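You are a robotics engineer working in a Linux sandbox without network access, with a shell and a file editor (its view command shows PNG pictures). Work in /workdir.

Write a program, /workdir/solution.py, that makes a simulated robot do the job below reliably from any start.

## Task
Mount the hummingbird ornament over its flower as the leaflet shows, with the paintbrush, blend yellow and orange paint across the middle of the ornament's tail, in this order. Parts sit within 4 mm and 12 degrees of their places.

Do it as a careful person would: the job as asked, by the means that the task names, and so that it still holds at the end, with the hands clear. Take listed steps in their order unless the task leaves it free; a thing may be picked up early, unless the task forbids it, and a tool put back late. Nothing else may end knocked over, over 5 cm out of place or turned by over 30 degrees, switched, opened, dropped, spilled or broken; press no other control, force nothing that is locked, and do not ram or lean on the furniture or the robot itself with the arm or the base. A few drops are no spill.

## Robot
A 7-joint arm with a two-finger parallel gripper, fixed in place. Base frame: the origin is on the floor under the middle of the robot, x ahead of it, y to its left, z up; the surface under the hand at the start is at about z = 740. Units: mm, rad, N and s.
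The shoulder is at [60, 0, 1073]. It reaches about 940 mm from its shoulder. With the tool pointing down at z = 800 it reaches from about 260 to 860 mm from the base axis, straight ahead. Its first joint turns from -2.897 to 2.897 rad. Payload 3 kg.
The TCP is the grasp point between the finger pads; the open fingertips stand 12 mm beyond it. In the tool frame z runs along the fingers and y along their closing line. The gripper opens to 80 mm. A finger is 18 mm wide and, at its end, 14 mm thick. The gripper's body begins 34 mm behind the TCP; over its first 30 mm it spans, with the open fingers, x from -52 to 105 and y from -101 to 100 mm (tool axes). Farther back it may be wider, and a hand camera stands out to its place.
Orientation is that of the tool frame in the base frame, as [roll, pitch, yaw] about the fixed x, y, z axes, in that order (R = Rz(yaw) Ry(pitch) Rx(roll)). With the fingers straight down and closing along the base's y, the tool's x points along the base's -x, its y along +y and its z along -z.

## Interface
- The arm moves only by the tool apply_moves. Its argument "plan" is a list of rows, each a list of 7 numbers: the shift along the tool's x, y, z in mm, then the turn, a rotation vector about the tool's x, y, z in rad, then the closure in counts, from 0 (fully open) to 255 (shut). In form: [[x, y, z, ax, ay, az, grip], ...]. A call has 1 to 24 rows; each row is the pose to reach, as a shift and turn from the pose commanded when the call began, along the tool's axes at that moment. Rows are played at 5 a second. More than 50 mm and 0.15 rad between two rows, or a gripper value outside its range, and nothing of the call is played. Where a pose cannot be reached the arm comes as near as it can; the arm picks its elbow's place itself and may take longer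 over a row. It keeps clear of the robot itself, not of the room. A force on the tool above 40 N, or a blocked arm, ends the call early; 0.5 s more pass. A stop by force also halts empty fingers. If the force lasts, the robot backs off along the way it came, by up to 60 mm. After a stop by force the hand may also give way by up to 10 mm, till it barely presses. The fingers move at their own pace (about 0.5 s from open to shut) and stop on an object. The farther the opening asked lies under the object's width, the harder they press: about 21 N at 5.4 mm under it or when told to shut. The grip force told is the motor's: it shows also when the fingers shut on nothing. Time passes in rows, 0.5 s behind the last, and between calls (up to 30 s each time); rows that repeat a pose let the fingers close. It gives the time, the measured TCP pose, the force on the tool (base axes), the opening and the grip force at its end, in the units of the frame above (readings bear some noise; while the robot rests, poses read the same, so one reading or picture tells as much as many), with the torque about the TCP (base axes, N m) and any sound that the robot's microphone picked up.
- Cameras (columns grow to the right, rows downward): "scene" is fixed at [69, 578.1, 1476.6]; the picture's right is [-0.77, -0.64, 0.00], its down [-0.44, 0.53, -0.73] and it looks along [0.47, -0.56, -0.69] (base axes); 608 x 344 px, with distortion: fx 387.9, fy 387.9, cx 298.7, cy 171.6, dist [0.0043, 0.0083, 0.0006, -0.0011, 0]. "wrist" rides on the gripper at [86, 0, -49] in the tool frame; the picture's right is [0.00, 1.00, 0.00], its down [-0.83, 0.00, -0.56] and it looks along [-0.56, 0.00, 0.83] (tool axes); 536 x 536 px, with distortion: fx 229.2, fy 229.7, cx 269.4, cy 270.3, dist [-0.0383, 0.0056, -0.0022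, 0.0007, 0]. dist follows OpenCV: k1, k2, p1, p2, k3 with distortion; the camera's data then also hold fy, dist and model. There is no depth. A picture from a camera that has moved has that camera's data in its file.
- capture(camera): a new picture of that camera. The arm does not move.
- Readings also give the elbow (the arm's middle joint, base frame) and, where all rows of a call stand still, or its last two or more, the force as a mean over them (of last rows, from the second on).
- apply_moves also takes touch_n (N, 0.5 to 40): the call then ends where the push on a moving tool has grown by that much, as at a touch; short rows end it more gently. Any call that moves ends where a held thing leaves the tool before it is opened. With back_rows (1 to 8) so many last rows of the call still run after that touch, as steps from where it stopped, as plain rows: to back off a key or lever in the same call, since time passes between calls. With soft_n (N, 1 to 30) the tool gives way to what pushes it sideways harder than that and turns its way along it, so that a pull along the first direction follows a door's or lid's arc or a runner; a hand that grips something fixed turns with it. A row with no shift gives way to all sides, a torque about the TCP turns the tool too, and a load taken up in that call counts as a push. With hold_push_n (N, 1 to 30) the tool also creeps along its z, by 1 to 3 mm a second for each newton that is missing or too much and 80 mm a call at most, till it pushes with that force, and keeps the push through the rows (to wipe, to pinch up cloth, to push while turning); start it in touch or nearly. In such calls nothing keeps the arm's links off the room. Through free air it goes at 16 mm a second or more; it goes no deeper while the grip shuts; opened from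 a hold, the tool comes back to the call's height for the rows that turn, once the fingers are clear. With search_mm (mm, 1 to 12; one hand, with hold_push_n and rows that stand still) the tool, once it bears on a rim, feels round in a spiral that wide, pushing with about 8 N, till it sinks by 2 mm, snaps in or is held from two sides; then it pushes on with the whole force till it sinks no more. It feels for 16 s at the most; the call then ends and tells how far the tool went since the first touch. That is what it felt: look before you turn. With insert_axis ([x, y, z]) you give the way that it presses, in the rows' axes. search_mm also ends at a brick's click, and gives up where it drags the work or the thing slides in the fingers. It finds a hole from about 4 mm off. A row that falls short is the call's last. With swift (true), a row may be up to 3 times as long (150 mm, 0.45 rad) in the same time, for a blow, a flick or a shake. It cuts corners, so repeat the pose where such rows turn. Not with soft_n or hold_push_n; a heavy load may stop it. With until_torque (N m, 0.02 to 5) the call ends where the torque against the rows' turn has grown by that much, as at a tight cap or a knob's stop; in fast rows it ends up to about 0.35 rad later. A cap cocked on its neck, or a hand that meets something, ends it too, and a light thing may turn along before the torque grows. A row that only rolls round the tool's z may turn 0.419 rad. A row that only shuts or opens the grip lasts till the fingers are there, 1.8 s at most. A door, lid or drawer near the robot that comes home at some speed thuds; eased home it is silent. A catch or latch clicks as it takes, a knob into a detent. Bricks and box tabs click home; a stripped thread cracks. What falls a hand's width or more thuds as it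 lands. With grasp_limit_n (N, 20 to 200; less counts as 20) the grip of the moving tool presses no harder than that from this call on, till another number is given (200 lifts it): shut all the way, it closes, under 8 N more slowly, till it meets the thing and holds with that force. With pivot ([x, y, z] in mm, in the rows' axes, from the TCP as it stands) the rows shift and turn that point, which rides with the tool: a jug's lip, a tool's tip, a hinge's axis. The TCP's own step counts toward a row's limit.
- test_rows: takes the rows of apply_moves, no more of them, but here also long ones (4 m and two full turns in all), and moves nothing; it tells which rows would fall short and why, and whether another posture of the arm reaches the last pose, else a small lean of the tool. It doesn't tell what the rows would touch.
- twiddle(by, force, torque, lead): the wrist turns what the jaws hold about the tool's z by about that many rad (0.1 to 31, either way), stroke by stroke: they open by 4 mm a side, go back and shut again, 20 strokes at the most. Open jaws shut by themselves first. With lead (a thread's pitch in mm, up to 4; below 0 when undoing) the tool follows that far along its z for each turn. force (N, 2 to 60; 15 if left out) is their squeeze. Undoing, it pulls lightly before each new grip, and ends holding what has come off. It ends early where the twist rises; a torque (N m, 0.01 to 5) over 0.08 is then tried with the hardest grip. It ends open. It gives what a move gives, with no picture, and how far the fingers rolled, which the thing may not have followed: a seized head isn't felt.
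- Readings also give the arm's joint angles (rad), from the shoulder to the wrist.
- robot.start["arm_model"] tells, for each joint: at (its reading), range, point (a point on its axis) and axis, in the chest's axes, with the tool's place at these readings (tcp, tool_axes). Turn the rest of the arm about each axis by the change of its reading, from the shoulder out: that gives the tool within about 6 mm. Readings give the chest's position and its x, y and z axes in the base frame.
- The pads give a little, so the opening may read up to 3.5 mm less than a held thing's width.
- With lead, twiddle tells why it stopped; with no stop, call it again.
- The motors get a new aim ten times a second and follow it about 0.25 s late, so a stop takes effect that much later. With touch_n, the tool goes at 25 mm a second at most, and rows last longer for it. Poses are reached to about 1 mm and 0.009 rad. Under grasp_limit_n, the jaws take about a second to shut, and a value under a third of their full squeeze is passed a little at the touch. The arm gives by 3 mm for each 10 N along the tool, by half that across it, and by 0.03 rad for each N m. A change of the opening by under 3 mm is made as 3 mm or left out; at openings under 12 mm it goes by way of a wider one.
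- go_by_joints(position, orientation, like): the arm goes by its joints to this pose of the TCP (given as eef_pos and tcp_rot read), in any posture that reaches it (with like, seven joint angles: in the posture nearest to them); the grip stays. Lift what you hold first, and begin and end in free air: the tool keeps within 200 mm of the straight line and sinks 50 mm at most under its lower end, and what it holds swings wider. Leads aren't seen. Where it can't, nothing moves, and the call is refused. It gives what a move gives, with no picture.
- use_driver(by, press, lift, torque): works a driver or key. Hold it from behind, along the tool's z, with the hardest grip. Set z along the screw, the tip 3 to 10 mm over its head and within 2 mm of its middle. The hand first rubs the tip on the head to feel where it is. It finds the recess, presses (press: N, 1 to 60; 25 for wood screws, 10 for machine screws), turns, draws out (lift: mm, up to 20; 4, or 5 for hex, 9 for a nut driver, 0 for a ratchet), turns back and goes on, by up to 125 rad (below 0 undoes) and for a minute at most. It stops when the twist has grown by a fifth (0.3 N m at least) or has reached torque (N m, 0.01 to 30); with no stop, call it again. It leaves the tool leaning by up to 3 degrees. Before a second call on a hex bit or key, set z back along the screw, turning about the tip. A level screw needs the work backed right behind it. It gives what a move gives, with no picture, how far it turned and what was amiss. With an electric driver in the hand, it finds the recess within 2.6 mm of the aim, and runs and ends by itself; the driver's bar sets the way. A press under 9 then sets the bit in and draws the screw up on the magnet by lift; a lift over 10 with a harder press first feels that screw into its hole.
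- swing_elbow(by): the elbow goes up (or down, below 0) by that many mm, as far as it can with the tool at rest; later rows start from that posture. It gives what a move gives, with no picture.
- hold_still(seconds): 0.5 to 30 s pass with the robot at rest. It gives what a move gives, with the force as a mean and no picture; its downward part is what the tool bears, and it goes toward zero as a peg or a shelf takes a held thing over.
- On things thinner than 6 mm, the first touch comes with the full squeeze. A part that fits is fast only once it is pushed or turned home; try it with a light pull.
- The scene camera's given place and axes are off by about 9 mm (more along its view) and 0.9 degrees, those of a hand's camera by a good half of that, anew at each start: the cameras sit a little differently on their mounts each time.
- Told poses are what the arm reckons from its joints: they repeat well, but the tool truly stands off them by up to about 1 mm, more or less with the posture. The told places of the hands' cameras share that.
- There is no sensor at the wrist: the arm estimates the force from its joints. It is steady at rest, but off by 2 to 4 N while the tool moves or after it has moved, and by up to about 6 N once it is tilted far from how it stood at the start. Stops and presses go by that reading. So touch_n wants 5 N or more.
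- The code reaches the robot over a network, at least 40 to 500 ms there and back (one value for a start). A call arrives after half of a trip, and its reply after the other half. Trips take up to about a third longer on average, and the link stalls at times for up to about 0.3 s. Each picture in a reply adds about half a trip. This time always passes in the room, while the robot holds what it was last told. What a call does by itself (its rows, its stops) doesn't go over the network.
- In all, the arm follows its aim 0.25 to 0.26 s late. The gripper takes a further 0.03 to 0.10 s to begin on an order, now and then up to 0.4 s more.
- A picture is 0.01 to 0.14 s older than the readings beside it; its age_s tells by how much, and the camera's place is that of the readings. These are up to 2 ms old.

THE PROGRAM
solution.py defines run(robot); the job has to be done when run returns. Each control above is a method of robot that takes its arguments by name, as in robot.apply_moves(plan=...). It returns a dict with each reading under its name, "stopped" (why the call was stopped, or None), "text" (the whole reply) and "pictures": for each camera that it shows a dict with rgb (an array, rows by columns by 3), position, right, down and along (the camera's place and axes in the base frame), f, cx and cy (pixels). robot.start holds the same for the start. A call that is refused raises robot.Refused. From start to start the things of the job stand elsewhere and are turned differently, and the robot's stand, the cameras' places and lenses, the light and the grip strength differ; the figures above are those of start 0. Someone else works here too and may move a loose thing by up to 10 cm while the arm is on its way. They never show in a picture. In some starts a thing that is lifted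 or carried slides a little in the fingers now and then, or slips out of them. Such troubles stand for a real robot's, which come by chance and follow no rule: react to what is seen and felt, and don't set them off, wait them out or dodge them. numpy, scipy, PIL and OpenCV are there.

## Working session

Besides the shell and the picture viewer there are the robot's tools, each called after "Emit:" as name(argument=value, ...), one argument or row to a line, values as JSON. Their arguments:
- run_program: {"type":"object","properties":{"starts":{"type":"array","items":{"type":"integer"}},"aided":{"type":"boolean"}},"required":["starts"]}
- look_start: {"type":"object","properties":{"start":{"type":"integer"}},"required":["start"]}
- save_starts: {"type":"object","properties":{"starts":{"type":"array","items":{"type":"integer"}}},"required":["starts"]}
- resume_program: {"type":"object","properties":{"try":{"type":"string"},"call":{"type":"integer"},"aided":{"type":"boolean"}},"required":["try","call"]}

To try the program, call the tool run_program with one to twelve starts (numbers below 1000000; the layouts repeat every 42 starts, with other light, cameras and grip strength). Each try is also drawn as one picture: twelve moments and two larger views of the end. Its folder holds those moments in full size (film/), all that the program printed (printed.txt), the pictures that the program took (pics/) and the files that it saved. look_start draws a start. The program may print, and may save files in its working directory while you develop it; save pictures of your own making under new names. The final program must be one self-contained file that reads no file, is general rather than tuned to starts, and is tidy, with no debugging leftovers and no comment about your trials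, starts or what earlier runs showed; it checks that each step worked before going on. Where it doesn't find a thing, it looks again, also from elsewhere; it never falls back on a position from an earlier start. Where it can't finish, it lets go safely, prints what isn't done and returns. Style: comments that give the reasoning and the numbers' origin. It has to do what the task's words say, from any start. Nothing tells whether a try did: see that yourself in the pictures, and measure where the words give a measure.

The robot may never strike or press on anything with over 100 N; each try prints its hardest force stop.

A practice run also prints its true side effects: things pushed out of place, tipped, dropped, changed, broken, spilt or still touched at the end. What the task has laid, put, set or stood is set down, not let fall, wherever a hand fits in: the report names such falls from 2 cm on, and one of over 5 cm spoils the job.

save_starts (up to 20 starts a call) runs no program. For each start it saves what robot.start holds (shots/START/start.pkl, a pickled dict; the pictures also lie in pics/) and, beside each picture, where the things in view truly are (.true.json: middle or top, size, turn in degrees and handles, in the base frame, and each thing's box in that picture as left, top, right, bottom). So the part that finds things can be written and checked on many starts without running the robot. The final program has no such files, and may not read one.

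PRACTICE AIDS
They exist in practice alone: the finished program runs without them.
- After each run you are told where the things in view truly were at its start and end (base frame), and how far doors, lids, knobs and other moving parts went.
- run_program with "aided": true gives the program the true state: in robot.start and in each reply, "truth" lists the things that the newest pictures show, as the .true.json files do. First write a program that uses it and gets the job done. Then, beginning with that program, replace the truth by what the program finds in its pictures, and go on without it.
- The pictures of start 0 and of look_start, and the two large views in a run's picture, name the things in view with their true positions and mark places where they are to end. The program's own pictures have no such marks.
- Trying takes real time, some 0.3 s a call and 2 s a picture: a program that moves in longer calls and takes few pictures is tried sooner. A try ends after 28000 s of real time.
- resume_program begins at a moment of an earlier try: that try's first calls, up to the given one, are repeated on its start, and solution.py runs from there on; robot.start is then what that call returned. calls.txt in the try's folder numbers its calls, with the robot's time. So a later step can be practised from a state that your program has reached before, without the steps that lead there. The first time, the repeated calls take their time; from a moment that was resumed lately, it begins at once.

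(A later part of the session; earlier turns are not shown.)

```bash
cd /workdir && cat src/45_stances.py src/55_held.py src/60_arm.py src/70_scene.py src/72_grasps.py
```

```text
# ---------------------------------------------------------------------------------------------
# How a part comes to rest when it is let go on the table. A direction is the one of its own
# that points down; it rolls to whichever neighbouring direction has its centre of mass lower.
# ---------------------------------------------------------------------------------------------

ALL_TURNS = np.array([pose(rotation=R) for R in Rotation.random(3000, random_state=0).as_matrix()])
Stance = collections.namedtuple("Stance", "pose fall rest")     # rest: the pose that it rolls to


def standing_on(shape, down):
    """The pose over the table's origin with this direction down and the lowest point on the top."""
    T = inverse(frame((0, 0, 0), -np.asarray(down), Y if abs(down[1]) < 0.9 else X))
    T[:3, 3] = -T[:3, :3] @ shape.middle * (1, 1, 0) + (TABLE + (np.vstack(shape.solids) @ down).max()) * Z
    return T


@functools.cache
def stances_of(shape):
    """Ways to put a thing down from which its centre of mass sinks by less than 15 mm."""
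    if shape is BRUSH:
        return [Stance(shift(z=TABLE + 5), 0.0, shift(z=TABLE + 5))]
    corners, volumes = np.vstack(shape.solids), [ConvexHull(piece).volume for piece in shape.solids]
    centre = np.average([piece.mean(0) for piece in shape.solids], 0, volumes)
    coarse = thinned(ALL_TURNS[:, 2, :3], 0.25)
    downs = np.vstack([coarse, ALL_TURNS[:, 2, :3], ConvexHull(corners).equations[:, :3]])
    heights = ((corners - centre) @ downs.T).max(0)
    # Steps of 25 degrees also roll it out of stances that a nudge would upset.
    lower = np.where(downs @ downs.T > math.cos(25 * DEG), heights, math.inf).argmin(1)
    rests = lower
    for _ in range(12):
        rests = lower[rests]
    falls = heights - heights[rests]
    return [Stance(standing_on(shape, downs[k]), falls[k], standing_on(shape, downs[rests[k]]))
            for k in np.union1d(rests, range(len(coarse))) if falls[k] < 15]


@functools.cache
def rests_of(shape):
    """The poses that a thing may lie in, less those that its symmetry makes look alike."""
    rests = {}
    for stance in stances_of(shape):
        up = np.round(4 * stance.rest[2, :3])
        rests.setdefault(tuple(up) if shape is LEAF else up[2], stance.rest)
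    return list(rests.values())


# ---------------------------------------------------------------------------------------------
# What the fingers hold. The pads fix all but three freedoms: a part may slide along them (the
# tool's x and z) and pivot between them (about its y).
# ---------------------------------------------------------------------------------------------

STILL = np.array([0.7, 0.3, 0.7, 0.012, 0.02, 0.012])
SLID = np.array([2.5, 0.3, 2.5, 0.012, 0.15, 0.012])
WOBBLED = np.array([2.5, 1.0, 2.5, 0.07, 0.15, 0.07])
SLIDE_COST = 4.5      # a slide has to explain this many more points of the silhouette


class HeldPart:
    """Finds the held part's pose in one picture. grip is its last known pose in the tool frame;
    behind lists the things (shape, pose) whose colours must not be taken for its own."""

    def __init__(self, view, shape, grip, behind):
        self.view, self.shape, self.before = view, shape, view.tool @ grip
        local = apply(grip, shape.cloud) * (1, 0, 1)
        pinched = local[(np.abs(local - 2 * Z) < 10).all(1)]
        self.pads = view.tool @ pose(pinched.mean(0) if len(pinched) else 2 * Z)
        self.own = np.max([colour_map(view, name) for name, _, weight in shape.patches if weight > 0.25], 0)
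        self.only_own = self.own * view.unhidden()
        # Faces in the hand's shadow are too dark to show their colour.
        self.own = np.maximum(self.own, colour_map(view, "shade"))
        for other, T in behind:
            if other is not PLINTH and apply(inverse(view.camera @ shift(z=20)) @ T, other.corners)[:, 2].min() > 0:
                self.only_own[cv2.dilate(view.silhouette(other.pieces, T), np.ones((5, 5), np.uint8)) > 0] = 0

    def misses(self, T, shifts):
        """For copies of a pose moved by the shifts: how much of the silhouette is not borne out.

        It wants a step in the picture, with the part's colour on its inside only. The three
        freedoms move it up and down the picture, so its level stretches count most."""
        view = self.view
        points, normals, _ = contour(view, self.shape.pieces, T)
        marks, mark_normals = marks_in_view(view, self.shape, T)
        outer = np.arange(len(points) + len(marks)) < len(points)
        points, normals = np.vstack([points, marks]), np.vstack([normals, mark_normals])
        pixels = view.project(apply(T, points) + np.reshape(shifts, (-1, 1, 3)))
        step = sample(view.image, pixels + 1.5 * normals) - sample(view.image, pixels - 1.5 * normals)
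        miss = np.where(outer, 0.6, 0.3) * np.maximum(0, 1 - np.linalg.norm(step, axis=-1) / 20) - 0.15
        if self.shape is not BIRD:
            miss += outer * (1 - sample(self.own, pixels - 2.5 * normals)
                             + 0.6 * sample(self.only_own, pixels + 2.5 * normals))
        return (miss * sample(view.unhidden(), pixels)) @ (0.1 + normals[:, 1] ** 2)

    def guesses(self, T, count=4):
        """The likeliest slides and pivots, from a grid over all three."""
        local = inverse(self.pads) @ T
        sight = unit(apply(inverse(self.pads), self.view.camera[:3, 3] - apply(T, self.shape.middle)
                           + self.pads[:3, 3]) * (1, 0, 1))
        # Across the line of sight a mm is 2 px; along it the picture changes little.
        shifts = grid(np.arange(-10, 10.1, 0.8), np.arange(-6, 6.1, 3), 0)[:, :2] @ [np.cross(Y, sight), sight]
        lever = np.linalg.norm(apply(local, self.shape.corners)[:, [0, 2]], axis=1).max()
        angles = np.linspace(-0.5, 0.5, 2 * int(lever / 3) + 1)
        changes = np.vstack([np.c_[shifts, np.tile(angle * Y, (len(shifts), 1))] for angle in angles])
        costs = ((changes / SLID) ** 2).sum(1) + np.concatenate(
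            [self.misses(self.pads @ turn(angle * Y) @ local, shifts @ self.pads[:3, :3].T) for angle in angles])
        best = []
        for _ in range(count):
            best.append(changes[costs.argmin()])
            costs[(np.abs(changes - best[-1]) < (3, 1, 3, 1, 0.06, 1)).all(1)] = math.inf
        return best

    def fit(self, height=None):
        """The part's pose in the tool frame, and the fit's quality. height is that of the part's
        origin, if a touch has told it."""
        view, shape, T = self.view, self.shape, self.before
        # Wings and petals are no flat plates, so these also settle out of the pads' plane.
        still = STILL * (3 if shape is BIRD else 1)
        slid = WOBBLED if shape in (BIRD, FLOWER) else SLID
        options = []
        for start in [None, np.zeros(6)] + self.guesses(T):
            spread = still if start is None else slid
            found, support = fit([view], shape, T, spread, self.pads, (), (4, 3, 2, 2), start, height)
            change = inverse(self.pads) @ found @ inverse(T) @ self.pads
            oddness = np.sum((np.r_[change[:3, 3], rotvec(change)] / spread) ** 2) + (0 if start is None else SLIDE_COST)
            options.append((self.misses(found, (0, 0, 0))[0] + oddness, found, support))
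        _, found, support = min(options, key=lambda option: option[0])
        points = apply(found, shape.patches[0][1])
        points = points[in_sight(view, points)]
        share = sample(self.own, view.project(points)).mean() if len(points) > 2 else support
        return inverse(view.tool) @ found, (support + share) / 2


# ---------------------------------------------------------------------------------------------
# The arm
# ---------------------------------------------------------------------------------------------

class Arm:
    """Moves are given as poses in the base frame and sent as rows from the measured pose."""

    def __init__(self, robot):
        self.robot = robot
        self.reading = robot.start
        self.closure = 0
        self.mount_samples = []
        self.mount = Mount(inverse(self.pose) @ told_camera(robot.start["pictures"]["wrist"]))

    @property
    def pose(self):
        return pose(self.reading["eef_pos"], Rotation.from_euler("xyz", self.reading["tcp_rot"]).as_matrix())

    @property
    def gap(self):
        return float(self.reading["finger_gap"])

    @property
    def force(self):
        return np.array(self.reading["contact_force"], float)

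    def play(self, poses, origin=None, **options):
        """Plays the poses, one a row. False if a touch, a force or the arm's reach ended it.

        origin is the present pose where a picture has told it better than the readings do."""
        for first in range(0, len(poses), 24):
            here = inverse(self.pose if origin is None else origin if first == 0 else poses[first - 1])
            rows = [[*map(float, (here @ T)[:3, 3]), *map(float, rotvec(here @ T)), self.closure]
                    for T in poses[first:first + 24]]
            self.reading = self.robot.apply_moves(plan=rows, **options)
            if self.reading["stopped"] or "out of reach" in self.reading["text"]:
                return False
        return True

    def slide(self, goal, step=20.0, origin=None, **options):
        return self.play(line(self.pose if origin is None else origin, goal, step), origin, **options)

    def set_gap(self, gap, **options):
        self.closure = int(round(255 * (1 - min(max(gap, 0), 80) / 80)))
        self.play([self.pose], **options)

    def wait(self):
        self.reading = self.robot.hold_still(seconds=1.0)

    def go(self, goal, room):
        route = find_route(self.pose, goal, room)
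        if route is None:
            raise Setback("no free way for the arm")
        if not self.play(route):
            raise Setback("the arm was stopped on its way")
        self.keep_elbow_up(room)

    def keep_elbow_up(self, room):
        """The arm's own choice of elbow drifts; bring it back to the posture planned with."""
        found = posture(self.pose)
        if found is not None and np.linalg.norm(found[1] - self.reading["elbow"]) > 70 and room(self.pose) > 15:
            try:
                self.reading = self.robot.go_by_joints(
                    position=self.reading["eef_pos"], orientation=self.reading["tcp_rot"],
                    like=found[0].tolist())
            except self.robot.Refused:
                pass

    def look(self):
        picture = self.robot.capture(camera="wrist")["pictures"]["wrist"]
        if not self.mount.calibrated:
            # eef_pos is noisy by some tenths of a mm, so the told mount is averaged.
            self.mount_samples.append(inverse(self.pose) @ told_camera(picture))
            samples = np.array(self.mount_samples)
            self.mount.told = pose(samples[:, :3, 3].mean(0),
                                   Rotation.from_matrix(samples[:, :3, :3]).mean().as_matrix())
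        return View(picture, self.mount, self.gap)

    def aimed_at(self, target, distance, azimuth, tilt):
        """The tool pose whose camera sees the target along a line tilted towards the azimuth."""
        T = turn(azimuth * Z) @ turn((math.acos(self.mount.told[2, 2]) - tilt) * Y) @ DOWN
        T[:3, 3] = np.asarray(target) - apply(T @ self.mount.told, (0, 0, distance))
        return T


# ---------------------------------------------------------------------------------------------
# Where things are
# ---------------------------------------------------------------------------------------------

# In the order in which they are looked for: what is found no longer misleads the later ones.
SHAPES = {"leaflet": LEAFLET, "plinth": PLINTH, "block": BLOCK, "post": POST, "stem": STEM,
          "dish": DISH, "rest": REST, "brush": BRUSH, "flower": FLOWER, "lower leaf": LEAF,
          "upper leaf": LEAF, "bird": BIRD}
ALWAYS_FLAT = ("leaflet", "plinth", "block", "dish", "rest")
GOOD = 0.62         # quality: true poses reach 0.7 to 1, false ones stay under 0.55


def upright(T):
    return T[2, 2] > math.cos(6 * DEG)


class Scene:
    def __init__(self, fixed_camera):
        self.poses = {}
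        self.mounted = []       # the parts that ride on the plinth
        self.table = None
        self.fixtures = balls((*fixed_camera, 70))

    def known(self, *but):
        return [(SHAPES[name], T) for name, T in self.poses.items() if name not in but]

    def cloud(self, *but):
        return np.vstack([self.fixtures] + [apply(T, shape.cloud) for shape, T in self.known(*but)])

    def middle(self, name):
        return apply(self.poses[name], SHAPES[name].middle)

    def note(self, name, T):
        if name == "brush":
            # It is round, so the roll about its length is chosen with its y level.
            T = pose(T[:3, 3], frame(T[:3, 3], T[:3, 0], np.cross(Z, T[:3, 0]))[:3, [2, 1, 0]] * (1, 1, -1))
        if name == "plinth" and self.mounted:
            # With its holes filled it looks the same both ways round; nobody turns it that far.
            if T[:3, 0] @ self.poses[name][:3, 0] < 0:
                T = T @ turn(math.pi * Z)
            for part in self.mounted:
                self.poses[part] = T @ inverse(self.poses[name]) @ self.poses[part]
        self.poses[name] = T

    def on_table(self, points, margin=10):
        return (points[:, :2] @ self.table.equations[:, :2].T + self.table.equations[:, 2]).max(1) < -margin

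    def ground(self, place):
        """The height of what a thing at this place would lie on."""
        tops = [T[2, 3] + SHAPES[name].corners[:, 2].max() for name, T in self.poses.items()
                if name in ("plinth", "block")
                and (np.abs(apply(inverse(T), place))[:2] < SHAPES[name].corners.max(0)[:2]).all()]
        return max(tops, default=TABLE)

    def seek(self, name, views, centre=SHOULDER, reach=1150):
        """Searches the views for a thing within reach of a centre; returns pose and quality."""
        shape, evidence = SHAPES[name], Evidence(views, self.known(name))
        height = TABLE + (60 if name == "leaflet" else min(shape.middle[2], 15) + 3)
        places = blobs(evidence, shape, centre, reach, height, self.on_table, 6 if name == "leaflet" else 4)
        # Height and tilt only show in several views of a calibrated camera.
        solid = len(views) > 1 and views[0].mount.calibrated
        if name == "brush":
            # It lies on the table, or up to 9 mm higher and 7 degrees askew on dish or rest.
            return search(evidence, shape, places, shift(z=TABLE + 9), FLAT + 0.3 * solid * (FREE - FLAT))
        found = [search(evidence, shape, places, self.poses.get(name, shift(z=TABLE)), FLAT)]
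        places = [place + (self.ground(place) - TABLE) * Z for place in places[:2]]
        if solid and name not in ALWAYS_FLAT:
            found += [search(evidence, shape, [place], shift(z=place[2] - height) @ rest, FLAT)
                      for place in places for rest in rests_of(shape)]
        T, quality = max(found, key=lambda option: option[1])
        # The bird rests on whichever tips meet the table, and a fallen part may lean on something.
        if (name == "bird" and len(views) > 1) or (solid and name not in ALWAYS_FLAT and quality < 0.82):
            other, other_quality = search(evidence, shape, places)
            if other_quality > quality + 0.04:
                return other, other_quality
        return T, quality

    def chart(self, views):
        """Finds all things in the overview pictures, well enough to keep clear of them."""
        self.table = table_outline(Evidence(views))
        self.poses = {}
        for name in SHAPES:
            if name in self.poses:
                continue
            T, quality = self.seek(name, views)
            # Until the camera is calibrated, the edges of several views do not quite meet.
            if quality > GOOD - 0.15:
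                self.note(name, T)
                if name == "block":
                    self.stock_block(Evidence(views))

    def stock_block(self, evidence):
        """The block is the same both ways round, but for the post and the stem in it."""
        slots = {"post": POST_IN_BLOCK, "stem": STEM_IN_BLOCK}
        ways = [self.poses["block"] @ turn(angle * Z) for angle in (0, math.pi)]
        T = max(ways, key=lambda T: sum(evidence.agreement(SHAPES[n], T @ slots[n]) for n in slots))
        self.poses["block"] = T
        for name, slot in slots.items():
            if evidence.agreement(SHAPES[name], T @ slot) > 0.15:
                self.poses[name] = T @ slot

    def add_wall(self):
        """Takes the table's edge behind the leaflet for a wall."""
        back = self.poses["leaflet"][:3, 1]
        corners = cv2.boxPoints(cv2.minAreaRect(self.table.points[self.table.vertices].astype(np.float32)))
        k = np.argmax((corners + np.roll(corners, -1, 0)) @ back[:2])
        edge = np.linspace(corners[k], corners[(k + 1) % 4], 70)
        wall = [np.c_[edge, np.full(len(edge), z)] for z in np.arange(TABLE, 1300, 25)]
        self.fixtures = np.vstack([self.fixtures] + wall)

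    def watch(self, view, hiding=()):
        """Follows things that someone has moved: those that this view shows to be gone."""
        evidence = Evidence([view])
        for name, T in list(self.poses.items()):
            shape = SHAPES[name]
            points = apply(T, shape.patches[0][1])
            if name in self.mounted + ["leaflet"] or np.linalg.norm(points[0] - view.camera[:3, 3]) > 450:
                continue
            visible = in_sight(view, points, self.known(name) + list(hiding))
            if visible.mean() > 0.6 and evidence.at(shape.colour, points[visible]).mean() < 0.5:
                found, quality = self.seek(name, [view], self.middle(name), 130)
                if quality > GOOD + 0.1:
                    self.note(name, found)


# ---------------------------------------------------------------------------------------------
# How each part may be held, and where it goes
# ---------------------------------------------------------------------------------------------

# tool: the tool's pose in the part's frame, once the fingers are shut.
Grasp = collections.namedtuple("Grasp", "tool width opening cost skew", defaults=[0.0])
MOVING_ONLY = 3.0   # grasps of this cost are not firm enough for mounting
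APPROACH = 45.0     # the hand comes in, and leaves, along its fingers over this length
EMPTY = 1.2         # the opening reads less than this on nothing; a wing is 3 mm thick
GRIP_FORCE = 25.0   # more than the jaws give; asking for a limit makes them close gently


def entry(grasp):
    """The tool's pose in the part's frame before the fingers shut."""
    return grasp.tool @ shift(z=3) @ turn(grasp.skew * X) @ shift(z=-3)


def grasps_at(shape, centre, closing, width, cost=0.0, depths=(0, 4), depth_cost=0.04):
    """All ways to pinch a shape at one spot: from all round the closing line, with the camera
    on either side, and with the spot some depths out from the TCP towards the fingertips."""
    found = []
    opening = max(width + 12, 18)
    fingers = finger_boxes(opening) + finger_boxes(width + 6)
    start = np.cross(closing, X if abs(unit(closing)[0]) < 0.7 else Y)
    for side, roll, depth in itertools.product((1, -1), range(0, 360, 10), depths):
        tool = frame(centre, start, side * np.asarray(closing)) @ turn(roll * DEG * Y) @ shift(z=-depth)
        points = apply(inverse(tool), shape.cloud)
        if (box_distance(HAND_BOXES, points) > 3 and box_distance(fingers, points) > 0.5
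                and all(box_distance(fingers[:4], points + back * Z) > 1 for back in (12, 24, 36))):
            found.append(Grasp(tool, width, opening, cost + depth_cost * (depth - depths[0])))
    return found


def bird_grasps():
    """Best is a wing near its root, where it is broad and a push on the peg has little lever.
    Head, tail and peg serve to move it, where it lies so that no wing can be had."""
    def normal(plate):
        return np.linalg.svd(plate - plate.mean(0))[2][2]

    tail = np.array(TAIL)[:, :3]
    found = (grasps_at(BIRD, (20, 0, 31), Y, 19, MOVING_ONLY, (3, 6))
             + grasps_at(BIRD, tail.mean(0), normal(tail), 3, MOVING_ONLY, (2, 7))
             + grasps_at(BIRD, tail.mean(0), Y, 21, MOVING_ONLY + 0.5, (2, 7))
             + [g for d in (X, Y) for g in grasps_at(BIRD, 7 * Z, d, 5, MOVING_ONLY, (4, 8))])
    for wing, out in itertools.product(np.array([RIGHT_WING, LEFT_WING])[..., :3], (0.35, 0.55)):
        spot = (1 - out) * wing[[1, 6]].mean(0) + out * wing[[3, 4, 5]].mean(0)
        found += grasps_at(BIRD, spot, normal(wing), 3, (out - 0.35) / 2, (0, 4, 9))
    return found


def brush_grasps():
    """The bristles are on the camera's side. Only the handle's line of contact with the pads
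    keeps the brush from pivoting, so it should be long."""
    found, along = [], np.linspace(-15, 15, 61)[:, None] * X
    for x, lean, depth in itertools.product((10, 22, -2, -14), (0, 10, 20, 30), np.arange(3, 12.5, 1.0)):
        tool = shift(x) @ turn((math.pi - lean * DEG) * Y) @ turn(math.pi * Z) @ shift(z=-depth)
        contact = apply(inverse(tool), along + x * X)
        length = 0.5 * np.sum((np.abs(contact[:, 0]) < 9) & (contact[:, 2] < 11))
        if length > 8:
            found.append(Grasp(tool, 10, 20, abs(x - 10) / 80 + (19 - length) / 20 + 0.04 * depth))
    return found


@functools.cache
def grasps_of(shape):
    """Post and stem are held as low as leaves their top in the camera's view. The greater depths
    are for parts that lie on the table. The widths are the openings read when holding each part."""
    level = [np.array([math.cos(a), math.sin(a), 0]) for a in np.arange(8) * math.pi / 8]
    if shape is POST:
        return [g for d in (X, Y) for z, cost in [(68, 0), (78, 0.2)]
                for g in grasps_at(shape, z * Z, d, 14, cost, (0, 7, 10, 13))]
    if shape is STEM:
        return [g for d in (X, Y) for z, cost in [(46, 0), (56, 0.2), (22, 0), (12, 0.2)]
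                for g in grasps_at(shape, z * Z, d, 8, cost, (0, 9.5, 13, 17))]
    if shape is LEAF:
        # Along the leaf, one finger stands over the blade, which then cannot droop. A leaf on its
        # edge is taken by the faces with the hole.
        return (grasps_at(shape, 8 * Z, Y, 16, 0.1, (5.5, 7.5, 9.5, 12), 0.15)
                + grasps_at(shape, 9 * Z, X, 16, 0, (8, 9.5, 11), 0.15)
                + grasps_at(shape, 5 * Z, Y, 16, MOVING_ONLY, (7, 10, 13))
                + grasps_at(shape, 6.5 * Z, Z, 13, MOVING_ONLY, (7, 10, 13)))
    if shape is FLOWER:
        return ([g for d in level[1::2] for g in grasps_at(shape, 27 * Z, d, 42, 0, (0, 3, 6))]
                + [g for d in level for g in grasps_at(shape, 6 * Z, d, 20, 0.5, (6, 9))])
    return bird_grasps() if shape is BIRD else brush_grasps()


@functools.cache
def skew_grasps_of(shape):
    """Grasps on wing or tail that come in askew; the closing fingers turn the bird straight."""
    found = []
    for grasp, angle in itertools.product(grasps_of(shape), (-24, -12, 12, 24)):
        if grasp.width == 3:
            skewed = grasp._replace(opening=24, cost=MOVING_ONLY + grasp.cost + abs(angle) / 20, skew=angle * DEG)
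            points = apply(inverse(entry(skewed)), shape.cloud)
            if all(box_distance(HAND_BOXES + finger_boxes(24), points + back * Z) > 1 for back in (0, 15, 30)):
                found.append(skewed)
    return found


def fits_over_table(T, grasp):
    return T[2, 2] < 0.1 and height_of(HAND_BOXES, T) > 4 and height_of(finger_boxes(grasp.opening), T) > 0.7


def pose_cost(T, grasp, points, margin=2.0):
    """The cost of gripping or letting go at this tool pose; inf if the hand cannot."""
    if not fits_over_table(T, grasp) or posture(shift(z=60) @ T) is None:
        return math.inf
    least, worst = math.inf, 0.0
    for back in (0, 15, 30, APPROACH):
        there = T @ shift(z=-back)
        room = clearance(there, grasp.opening, points, table_under_fingers=False)
        if room < margin + 2 * (back == APPROACH):
            return math.inf
        least, worst = min(least, room), max(worst, strain(there))
    return worst + 0.5 * angle_between(T[:3, 2], -Z) ** 2 + 0.06 * max(0.0, 7 - least)


# holder: what it goes into or onto. place: its seat in the holder's frame, as the leaflet shows.
# travel: how far it slides from the first contact to the seat. turns: what leaves it the same.
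Seat = collections.namedtuple("Seat", "holder place travel turns")
HOLE_DEPTH, FLOWER_SOCKET, POST_SOCKET = 16.0, 12.0, 17.5
QUARTERS = [turn(k * 90 * DEG * Z) for k in range(4)]
END_OVER_END = shift(z=STEM_LENGTH) @ turn(math.pi * X)
SEATS = {
    "post": Seat("plinth", shift(*POST_HOLE, PLINTH_TOP - HOLE_DEPTH), HOLE_DEPTH, QUARTERS),
    "stem": Seat("plinth", shift(*STEM_HOLE, PLINTH_TOP - HOLE_DEPTH), HOLE_DEPTH,
                 QUARTERS + [T @ END_OVER_END for T in QUARTERS]),
    "lower leaf": Seat("stem", shift(z=HOLE_DEPTH), STEM_LENGTH - HOLE_DEPTH, [np.eye(4)]),
    "upper leaf": Seat("stem", shift(z=HOLE_DEPTH + LEAF_HEIGHT) @ turn(-90 * DEG * Z),
                       STEM_LENGTH - HOLE_DEPTH - LEAF_HEIGHT, [np.eye(4)]),
    "flower": Seat("stem", shift(z=STEM_LENGTH - FLOWER_SOCKET), FLOWER_SOCKET,
                   [turn(k * 45 * DEG * Z) for k in range(8)]),
    "bird": Seat("post", shift(z=POST_LENGTH - POST_SOCKET), POST_SOCKET, [np.eye(4)]),
}
```

```bash
cd /workdir && cat src/30_vision.py src/50_colour.py
```

```text
# ---------------------------------------------------------------------------------------------
# Pictures
# ---------------------------------------------------------------------------------------------

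class Mount:
    """Where a camera is said to sit on the hand, and how it truly stands off that place."""

    def __init__(self, told):
        self.told = told
        self.error = np.eye(4)
        self.calibrated = False
        self.table_colour = None


def told_camera(picture):
    axes = np.c_[picture["right"], picture["down"], picture["along"]]
    return pose(picture["position"], Rotation.from_matrix(axes).as_matrix())


class View:
    """One picture with its camera. gap is the fingers' opening; None for the fixed camera."""

    def __init__(self, picture, mount, gap=None):
        self.rgb = np.asarray(picture["rgb"])
        self.image = cv2.GaussianBlur(self.rgb.astype(np.float32), (0, 0), 0.6)
        self.told, self.mount, self.gap = told_camera(picture), mount, gap
        self.focal = np.array([picture["f"], picture.get("fy", picture["f"])])
        self.centre = np.array([picture["cx"], picture["cy"]])
        self.dist = np.array(picture.get("dist", np.zeros(5)), float)
        self.maps = {}

    @property
    def camera(self):
        return self.told @ self.mount.error

    @property
    def tool(self):
        """The tool's pose; the camera's told place is steadier than the eef_pos reading."""
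        return self.told @ inverse(self.mount.told)

    def project(self, points, camera=None):
        local = apply(inverse(self.camera if camera is None else camera), points)
        flat = np.clip(local[..., :2] / np.maximum(local[..., 2:], 1.0), -1.9, 1.9)
        x, y = flat[..., 0], flat[..., 1]
        k1, k2, p1, p2, k3 = self.dist
        r = x * x + y * y
        radial = 1 + r * (k1 + r * (k2 + r * k3))
        return np.stack([x * radial + 2 * p1 * x * y + p2 * (r + 2 * x * x),
                         y * radial + p1 * (r + 2 * y * y) + 2 * p2 * x * y],
                        -1) * self.focal + self.centre

    def rays(self, pixels):
        K = np.array([[self.focal[0], 0, self.centre[0]], [0, self.focal[1], self.centre[1]], Z])
        flat = cv2.undistortPoints(np.asarray(pixels, float).reshape(-1, 1, 2), K, self.dist)[:, 0]
        return unit(np.c_[flat, np.ones(len(flat))] @ self.camera[:3, :3].T)

    def on_plane(self, pixels, z):
        rays, origin = self.rays(pixels), self.camera[:3, 3]
        return origin + rays * ((z - origin[2]) / np.minimum(rays[:, 2], -1e-3))[:, None]

    def silhouette(self, pieces, T):
        mask = np.zeros(self.rgb.shape[:2], np.uint8)
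        for piece in pieces:
            hull = cv2.convexHull(np.round(16 * self.project(apply(T, piece))).astype(np.int32))
            cv2.fillConvexPoly(mask, hull, 1, shift=4)
        return mask

    def unhidden(self):
        """1 where the picture shows the room rather than the hand."""
        key = ("unhidden", self.mount.calibrated)
        if key not in self.maps:
            hidden = np.zeros(self.rgb.shape[:2], np.uint8)
            if self.gap is not None:
                boxes = np.array(finger_boxes(self.gap), float)
                corners = boxes[:, :1] + CORNER_BITS * (boxes[:, 1:] - boxes[:, :1])
                hidden = self.silhouette(corners, self.tool)
                # The edge of the gripper's body runs across the foot of the picture.
                edge = self.project(apply(self.tool, [(17, y, -34.5) for y in range(-60, 61, 20)]))
                rows, columns = np.ogrid[:len(hidden), :len(hidden[0])]
                hidden[rows > np.interp(columns, *edge.T)] = 1
                # An uncalibrated camera may be 10 mm off, 25 px at the fingers' distance.
                width = 5 if self.mount.calibrated else 51
                hidden = cv2.dilate(hidden, np.ones((width, width), np.uint8))
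            hidden[:3] = hidden[-3:] = hidden[:, :3] = hidden[:, -3:] = 1
            self.maps[key] = 1.0 - hidden.astype(np.float32)
        return self.maps[key]


def sample(image, pixels, method=cv2.INTER_LINEAR):
    """The image's values at pixels of any shape (..., 2); zero outside."""
    flat = np.asarray(pixels, np.float32).reshape(-1, 2)
    padded = np.resize(flat, (len(flat) // 1024 + 1, 1024, 2))      # remap wants a 2-D grid
    values = cv2.remap(image, padded, None, method).reshape((-1,) + image.shape[2:])
    return values[:len(flat)].reshape(np.shape(pixels)[:-1] + image.shape[2:])


# ---------------------------------------------------------------------------------------------
# Fitting shapes to pictures. A shape is a union of convex pieces, so its outline in a picture
# is made of the pieces' convex hulls; marks are flat openings in its top faces.
# ---------------------------------------------------------------------------------------------

def rim(pixels, points, spacing):
    """Points along the convex hull of a projected piece, with the outward normals there."""
    order = cv2.convexHull(pixels.astype(np.float32), returnPoints=False)[:, 0]
    after = np.roll(order, -1)
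    edges = pixels[after] - pixels[order]
    lengths = np.linalg.norm(edges, axis=1) + 1e-9
    ends = np.cumsum(lengths)
    along = np.arange(spacing / 2, ends[-1], spacing)
    k = np.searchsorted(ends, along)
    share = (1 - (ends[k] - along) / lengths[k])[:, None]
    normals = unit(np.c_[edges[:, 1], -edges[:, 0]])
    return (points[order[k]] * (1 - share) + points[after[k]] * share, normals[k],
            (normals, (normals * pixels[order]).sum(1)))


def contour(view, pieces, T, spacing=2.0):
    """Points of the pieces' joint silhouette (in their frame), its normals in the picture, and
    the number of each point's piece."""
    rims = [rim(view.project(apply(T, piece)), piece, spacing) for piece in pieces]
    owner = np.concatenate([np.full(len(r[0]), k) for k, r in enumerate(rims)])
    points, normals = np.vstack([r[0] for r in rims]), np.vstack([r[1] for r in rims])
    outside = view.project(apply(T, points)) + 1.5 * normals
    keep = np.ones(len(points), bool)
    for k, (_, _, (sides, offsets)) in enumerate(rims):
        keep &= (owner == k) | ((outside @ sides.T - offsets).max(1) > 0)
    return points[keep], normals[keep], owner[keep]


def in_sight(view, points, hidden_by=()):
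    """Which points neither the hand nor one of the things (shape, pose) in hidden_by covers."""
    seen = sample(view.unhidden(), view.project(points)) > 0.99
    for shape, T in hidden_by:
        seen &= ~shape.hides(T, view.camera[:3, 3], points)
    return seen


def marks_in_view(view, shape, T, spacing=2.0):
    """Points on the marks that face the camera, and their normals in the picture."""
    eye = apply(inverse(T), view.camera[:3, 3])
    rims = [rim(view.project(apply(T, mark)), mark, spacing)
            for mark in shape.marks if unit(eye - mark.mean(0))[2] > 0.3]
    return np.vstack([np.empty((0, 3))] + [r[0] for r in rims]), np.vstack([np.empty((0, 2))] + [r[1] for r in rims])


def outline(view, shape, T, hidden_by=(), spacing=2.0):
    """The points of silhouette and marks that are in sight, and their normals in the picture."""
    points, normals, owner = contour(view, shape.pieces, T, spacing)
    marks, mark_normals = marks_in_view(view, shape, T, spacing / 2)
    points = np.vstack([points[owner < shape.outlined], marks])
    normals = np.vstack([normals[owner < shape.outlined], mark_normals])
    seen = in_sight(view, apply(T, points), hidden_by)
    return points[seen], normals[seen]


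def find_edges(view, pixels, normals, reach):
    """How far along each normal the strongest nearby colour step lies, and whether there is one."""
    steps = np.arange(-reach - 1, reach + 1.01, 0.25)
    lines = pixels[:, None] + steps[:, None] * normals[:, None]
    across = (normals[:, ::-1] * (1, -1))[:, None]
    profile = sum(sample(view.image, lines + k * across, cv2.INTER_CUBIC) for k in (-0.8, 0, 0.8)) / 3
    slope = np.linalg.norm(profile[:, 4:] - profile[:, :-4], axis=2)
    steps = steps[2:-2]
    peaks = (slope[:, 2:-2] >= slope[:, 1:-3]) & (slope[:, 2:-2] > slope[:, 3:-1])
    nearness = np.exp(-0.5 * (steps[2:-2] / (0.8 * reach)) ** 2)
    best = 2 + np.argmax(np.sqrt(slope[:, 2:-2]) * peaks * nearness, axis=1)
    rows = np.arange(len(pixels))
    left, top, right = (slope[rows, best + k] for k in (-2, 0, 2))
    vertex = np.clip(0.5 * (left - right) / np.minimum(left - 2 * top + right, -1e-6), -1, 1)
    # Grain alone gives slopes of up to about 3 grey levels a pixel.
    return steps[best] + 0.5 * vertex, peaks[rows, best - 2] & (top > 4)


def twist(x):
    return shift(*x[:3]) @ turn(x[3:6])


def adjust(sightings, place, spread, reaches, x=None, also=lambda x: ()):
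    """Gauss-Newton fit of parameters to the edges seen, held to zero by their spread.

    sightings lists (view, shape, hidden_by); place(x) gives each one's shape and camera pose.
    also(x) gives further misfits, scaled like pixels.
    Returns the parameters and the share of the outline that has an edge within a pixel."""
    spread = np.asarray(spread, float)
    free = np.flatnonzero(spread)
    x = np.zeros(len(spread)) if x is None else np.array(x, float)
    support = 0.0
    for reach in reaches:
        marks, count = [], 0
        for (view, shape, hidden_by), (T, camera) in zip(sightings, place(x)):
            points, normals = outline(view, shape, T, hidden_by)
            pixels = view.project(apply(T, points), camera)
            offsets, found = find_edges(view, pixels, normals, reach)
            marks.append((view, points[found], normals[found], ((pixels * normals).sum(1) + offsets)[found]))
            count += len(points)
        edges = sum(len(m[1]) for m in marks)
        if edges < 12:
            return x, 0.0

        def misfit(x):
            return np.concatenate([(view.project(apply(T, points), camera) * normals).sum(1) - seen
                                   for (view, points, normals, seen), (T, camera) in zip(marks, place(x))]
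                                  + [also(x)])

        residual = misfit(x)
        jacobian = np.stack([(misfit(x + 1e-4 * np.eye(len(x))[k]) - residual) / 1e-4 for k in free], 1)
        step = np.zeros(len(free))
        for _ in range(6):
            # Cauchy weights. Neighbouring points share their errors, so each counts as 1.5 px.
            weight = 1 / (1 + ((residual + jacobian @ step) / (0.25 * reach)) ** 2) / 1.5 ** 2
            weight[edges:] = 1 / 1.5 ** 2
            step = -np.linalg.solve((jacobian.T * weight) @ jacobian + np.diag(spread[free] ** -2),
                                    (jacobian.T * weight) @ residual + x[free] / spread[free] ** 2)
        x[free] += step
        support = np.sum(np.abs(residual + jacobian @ step)[:edges] < 1.0) / count
    return x, support


def fit(views, shape, T, spread, about=None, hidden_by=(), reaches=(5, 4, 3, 2, 2), start=None, height=None):
    """Refines a pose. spread: how far it may shift along and turn about the axes of `about`
    (by default the base's axes at the shape's origin); zero holds that freedom fixed.
    start is a first guess of that change, and height one that a touch has told for the origin."""
    about = pose(T[:3, 3]) if about is None else about
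    local = inverse(about) @ T

    def place(x):
        return [(about @ twist(x) @ local, view.camera) for view in views]

    def touch(x):
        return [] if height is None else [((about @ twist(x) @ local)[2, 3] - height) / 0.15]

    x, support = adjust([(view, shape, hidden_by) for view in views], place, spread, reaches, start, touch)
    return about @ twist(x) @ local, support


def calibrate(views, shape, T):
    """Fits the hand camera's true place, together with a known shape standing on the table.

    Each view also gets a small freedom of its own, for the arm's posture-dependent error."""
    mount = views[0].mount
    spread = [6, 6, 10, DEG, DEG, DEG] + [20, 20, 0.4, 0, 0, 0.2]
    spread += [0.3, 0.3, 0.3, 0.08 * DEG, 0.08 * DEG, 0.08 * DEG] * len(views)
    before = mount.error

    def place(x):
        return [(T @ twist(x[6:12]), view.told @ before @ twist(x) @ twist(x[12 + 6 * k:]))
                for k, view in enumerate(views)]

    x, support = adjust([(view, shape, ()) for view in views], place, spread, (12, 9, 6, 4, 3, 2, 2))
    mount.error = before @ twist(x)
    return T @ twist(x[6:12]), support


# ---------------------------------------------------------------------------------------------
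# Colours. A colour is (log red/green, log blue/green) less the same for the blue table top in
# that picture, which takes out exposure and colour cast. The class limits were read off
# pictures of the things.
# ---------------------------------------------------------------------------------------------

def chroma(view):
    """Per pixel: redness, blueness and log brightness, each relative to the table's."""
    if "chroma" not in view.maps:
        red, green, blue = np.moveaxis(np.log(np.maximum(view.image, 0) + 6), 2, 0)
        colour = np.dstack([red - green, blue - green, green])
        if view.mount.table_colour is None:
            # The first picture looks straight at the table, which fills most of its middle.
            view.mount.table_colour = np.median(colour[100:320, 130:400], axis=(0, 1))
        reference = view.mount.table_colour
        table = (np.linalg.norm((colour - reference)[..., :2], axis=2) < 0.08) & (view.unhidden() > 0)
        if table.sum() > 5000:
            reference = np.median(colour[table], axis=0)
        view.maps["chroma"] = (colour - reference).astype(np.float32)
    return np.moveaxis(view.maps["chroma"], 2, 0)


def above(value, limit, softness=0.06):
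    return np.clip((value - limit) / (2 * softness) + 0.5, 0, 1)


def near(a, b, centre, radius):
    return above(radius, np.hypot(a - centre[0], b - centre[1]), 0.3 * radius)


COLOURS = {
    "table": lambda a, b, v: near(a, 0.7 * b, (-0.01, 0), 0.09),
    "slate": lambda a, b, v: near(a, b, (0.14, -0.06), 0.07),
    "dish": lambda a, b, v: near(a, b, (0.16, -0.17), 0.085),
    "paper": lambda a, b, v: near(a, b, (0.21, -0.16), 0.08) * above(v, -0.3, 0.3),
    "pine": lambda a, b, v: near(a, b, (0.36, -0.44), 0.13),
    "oak": lambda a, b, v: near(a, b, (0.54, -0.55), 0.13),
    "green": lambda a, b, v: above(-b, 0.42, 0.15) * above(0.05, a),
    "red": lambda a, b, v: above(a, 0.65, 0.2) * above(b, -0.55, 0.1),
    "blue": lambda a, b, v: above(b, 0.18, 0.08) * above(0.05, a),
    "yellow": lambda a, b, v: above(-b, 0.9, 0.15) * above(a, 0.2) * above(0.62, a),
    "orange": lambda a, b, v: above(-b, 0.7, 0.1) * above(a, 0.66),
    "warm": lambda a, b, v: above(a, 0.27) * above(-b, 0.27),
    "dark": lambda a, b, v: above(-v, 0.7, 0.25) * above(a, 0.12),
    "shade": lambda a, b, v: above(-v, 0.6, 0.15),
    "black": lambda a, b, v: above(-v, 0.9, 0.3),
    "thing": lambda a, b, v: above(np.hypot(a, 0.8 * b), 0.15, 0.06),
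}


def colour_map(view, name):
    """How well each pixel fits a colour class, from 0 to 1."""
    if name not in view.maps:
        view.maps[name] = COLOURS[name](*chroma(view)).astype(np.float32)
    return view.maps[name]


class Evidence:
    """What some views show of the colour classes, less what known things account for."""

    def __init__(self, views, known=()):
        self.views, self.known, self.maps = views, known, {}

    def of(self, view, name):
        if (view, name) not in self.maps:
            taken = np.zeros(view.rgb.shape[:2], np.uint8)
            for shape, T in self.known:
                if shape is DISH and name in PAINTS:
                    taken |= view.silhouette([rings((3, 13)) + (*PAINTS[name], 0)], T)
                # Leaflet and bird show every colour.
                elif name in ("thing", shape.colour) or (name != "table" and shape in (LEAFLET, BIRD)):
                    taken |= view.silhouette(shape.pieces, T)
            taken = cv2.dilate(taken, np.ones((5, 5), np.uint8))
            self.maps[view, name] = colour_map(view, name) * (1 - np.float32(0.7) * taken)
        return self.maps[view, name]

    def at(self, name, points, views=None):
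        """The mean fit to a colour class at these points; near views are sharper and count more."""
        total, weight = 0.0, 1e-3
        for view in self.views if views is None else views:
            pixels = view.project(points)
            share = sample(view.unhidden(), pixels) * (
                400 / np.linalg.norm(points - view.camera[:3, 3], axis=-1)) ** 3
            total, weight = total + share * sample(self.of(view, name), pixels), weight + share
        return total / weight

    def best_views(self, point, radius, count=4):
        """The views that show most of the surroundings of a point, and show them largest."""
        around = point + rings((0, 0.4 * radius), (0, radius), sides=6)
        worth = [sample(view.unhidden(), view.project(around)).mean() ** 2
                 / np.linalg.norm(point - view.camera[:3, 3]) for view in self.views]
        return [self.views[k] for k in np.argsort(worth)[::-1][:count] if worth[k] > 0]

    def agreement(self, shape, poses, views=None):
        """For each pose, how well the shape's patches fit their colours; 1 at best."""
        poses = np.asarray(poses)
        total = sum(weight * self.at(name, points @ np.swapaxes(poses[..., :3, :3], -1, -2)
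                                     + poses[..., None, :3, 3], views).mean(-1)
                    for name, points, weight in shape.patches)
        return total / sum(max(patch[2], 0) for patch in shape.patches)


# ---------------------------------------------------------------------------------------------
# Searching for things. Blobs of a thing's colour give places, a set of turns gives poses at
# each place, random steps improve the best of those, and the edges settle the rest.
# ---------------------------------------------------------------------------------------------

RANDOM = np.random.default_rng(0)
FLAT = np.array([1, 1, 0, 0, 0, 1.0])       # the freedoms of a thing that slides on the table
FREE = np.ones(6)
YAWS = np.array([turn(k * 10 * DEG * Z) for k in range(36)])


def blobs(evidence, shape, centre, reach, height, allowed, count):
    """The places within reach of a centre where most of the shape's main colour is seen."""
    cell = 4.0 if shape.radius < 150 else 12.0
    axis = np.arange(-reach, reach + 1, cell)
    points = grid(centre[0] + axis, centre[1] + axis, height)
    inside = allowed(points) & (np.linalg.norm(points[:, :2] - centre[:2], axis=1) <= reach)
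    seen = np.zeros(len(points), np.float32)
    seen[inside] = evidence.at(shape.colour, points[inside]) ** 2
    seen = cv2.GaussianBlur(seen.reshape(len(axis), -1), (0, 0), 0.35 * shape.radius / cell).ravel() * inside
    places = []
    while len(places) < count and seen.max() > 0.02:
        places.append(points[seen.argmax()])
        seen[np.linalg.norm(points - places[-1], axis=1) < 0.6 * shape.radius] = 0
    return places


def improve(score, poses, middle, spread, axes=np.eye(3)):
    """Lets each pose climb to a better score by random steps of shrinking size.

    spread is the first step's size along and about the axes, which pass through middle."""
    poses = np.array(poses)
    best, rows = score(poses), np.arange(len(poses))
    for scale in np.geomspace(1, 0.08, 10):
        steps = RANDOM.normal(size=(len(poses), 40, 6)) * spread * scale
        turns = Rotation.from_rotvec(steps[..., 3:].reshape(-1, 3) @ axes.T).as_matrix()
        tried = np.repeat(poses[:, None], 40, 1)
        centres = tried[..., :3, :3] @ middle + tried[..., :3, 3] + steps[..., :3] @ axes.T
        tried[..., :3, :3] = turns.reshape(len(poses), 40, 3, 3) @ tried[..., :3, :3]
        tried[..., :3, 3] = centres - tried[..., :3, :3] @ middle
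        scores = score(tried)
        winner = scores.argmax(1)
        better = scores[rows, winner] > best
        poses[better], best[better] = tried[rows, winner][better], scores[rows, winner][better]
    return poses, best


def settle(evidence, shape, T, freedom, views=None, reaches=(5, 4, 3, 2, 2)):
    """Fits a pose to the edges. Returns it with its quality: the mean of the colours' agreement
    and the edges' support."""
    views = evidence.best_views(apply(T, shape.middle), shape.radius) if views is None else views
    T, support = fit(views, shape, T, freedom * (4, 4, 4, 0.1, 0.1, 0.1), pose(apply(T, shape.middle)),
                     evidence.known, reaches)
    return T, (support + float(evidence.agreement(shape, T, views))) / 2


def search(evidence, shape, places, stance=None, freedom=FREE):
    """The best pose at one of the places and its quality. stance is a pose whose tilt and height
    the search begins with; without one the thing may lie any way."""
    middle, found = shape.patches[0][1].mean(0), []
    kept, placed = (20, FREE) if stance is None else (4, FLAT)
    for place in places:
        views = evidence.best_views(place, shape.radius)
        if not views:
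            continue
        poses = ALL_TURNS.copy() if stance is None else YAWS @ stance
        poses[:, :3, 3] += (place - poses[:, :3, :3] @ middle - poses[:, :3, 3]) * placed[:3]

        def score(poses):
            return evidence.agreement(shape, poses, views)

        starts = []
        for k in np.argsort(-score(poses)):
            if all(np.trace(poses[k, :3, :3].T @ T[:3, :3]) < 1 + 2 * math.cos(0.5) for T in starts):
                starts.append(poses[k])
                if len(starts) == kept:
                    break
        spread = freedom * np.repeat([0.15 * shape.radius, 0.15], 3)
        found += [(value, T, views) for T, value in zip(*improve(score, starts, middle, spread))]
    found.sort(key=lambda option: -option[0])
    settled = [settle(evidence, shape, T, freedom, views) for value, T, views in found[:kept + 2]
               if value > 0.8 * found[0][0]]
    return max(settled, key=lambda option: option[1], default=(None, 0.0))


def survey_targets(evidence):
    """Places for overview pictures, (point, azimuth, tilt), over table that the views show.

    There has to be table to either side of the hand too, as a wall may stand at its edge."""
    patch = grid(range(-150, 51, 20), range(-30, 31, 20), 0)
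    targets = []
    for radius, tilt, azimuths in [(450, 10 * DEG, range(-90, 91, 30)), (760, 25 * DEG, range(-100, 101, 20))]:
        for azimuth in np.array(azimuths) * DEG:
            place = shift(SHOULDER[0], 0, TABLE) @ turn(azimuth * Z) @ shift(radius)
            if all(evidence.at("table", apply(place, patch + side * Y)).mean() > 0.25 for side in (-130, 130)):
                targets.append((place[:3, 3], azimuth, tilt))
    return targets


def table_outline(evidence):
    """The corners of the table top: the convex hull of the largest stretch of its colour."""
    axis = np.arange(-1300, 1301, 10.0)
    points = grid(axis, axis, TABLE)
    mask = (evidence.at("table", points) > 0.7).reshape(len(axis), -1).astype(np.uint8)
    mask = cv2.morphologyEx(mask, cv2.MORPH_OPEN, np.ones((3, 3), np.uint8))
    _, labels, stats, _ = cv2.connectedComponentsWithStats(mask)
    top = points[labels.ravel() == 1 + stats[1:, cv2.CC_STAT_AREA].argmax(), :2]
    return ConvexHull(top)
```

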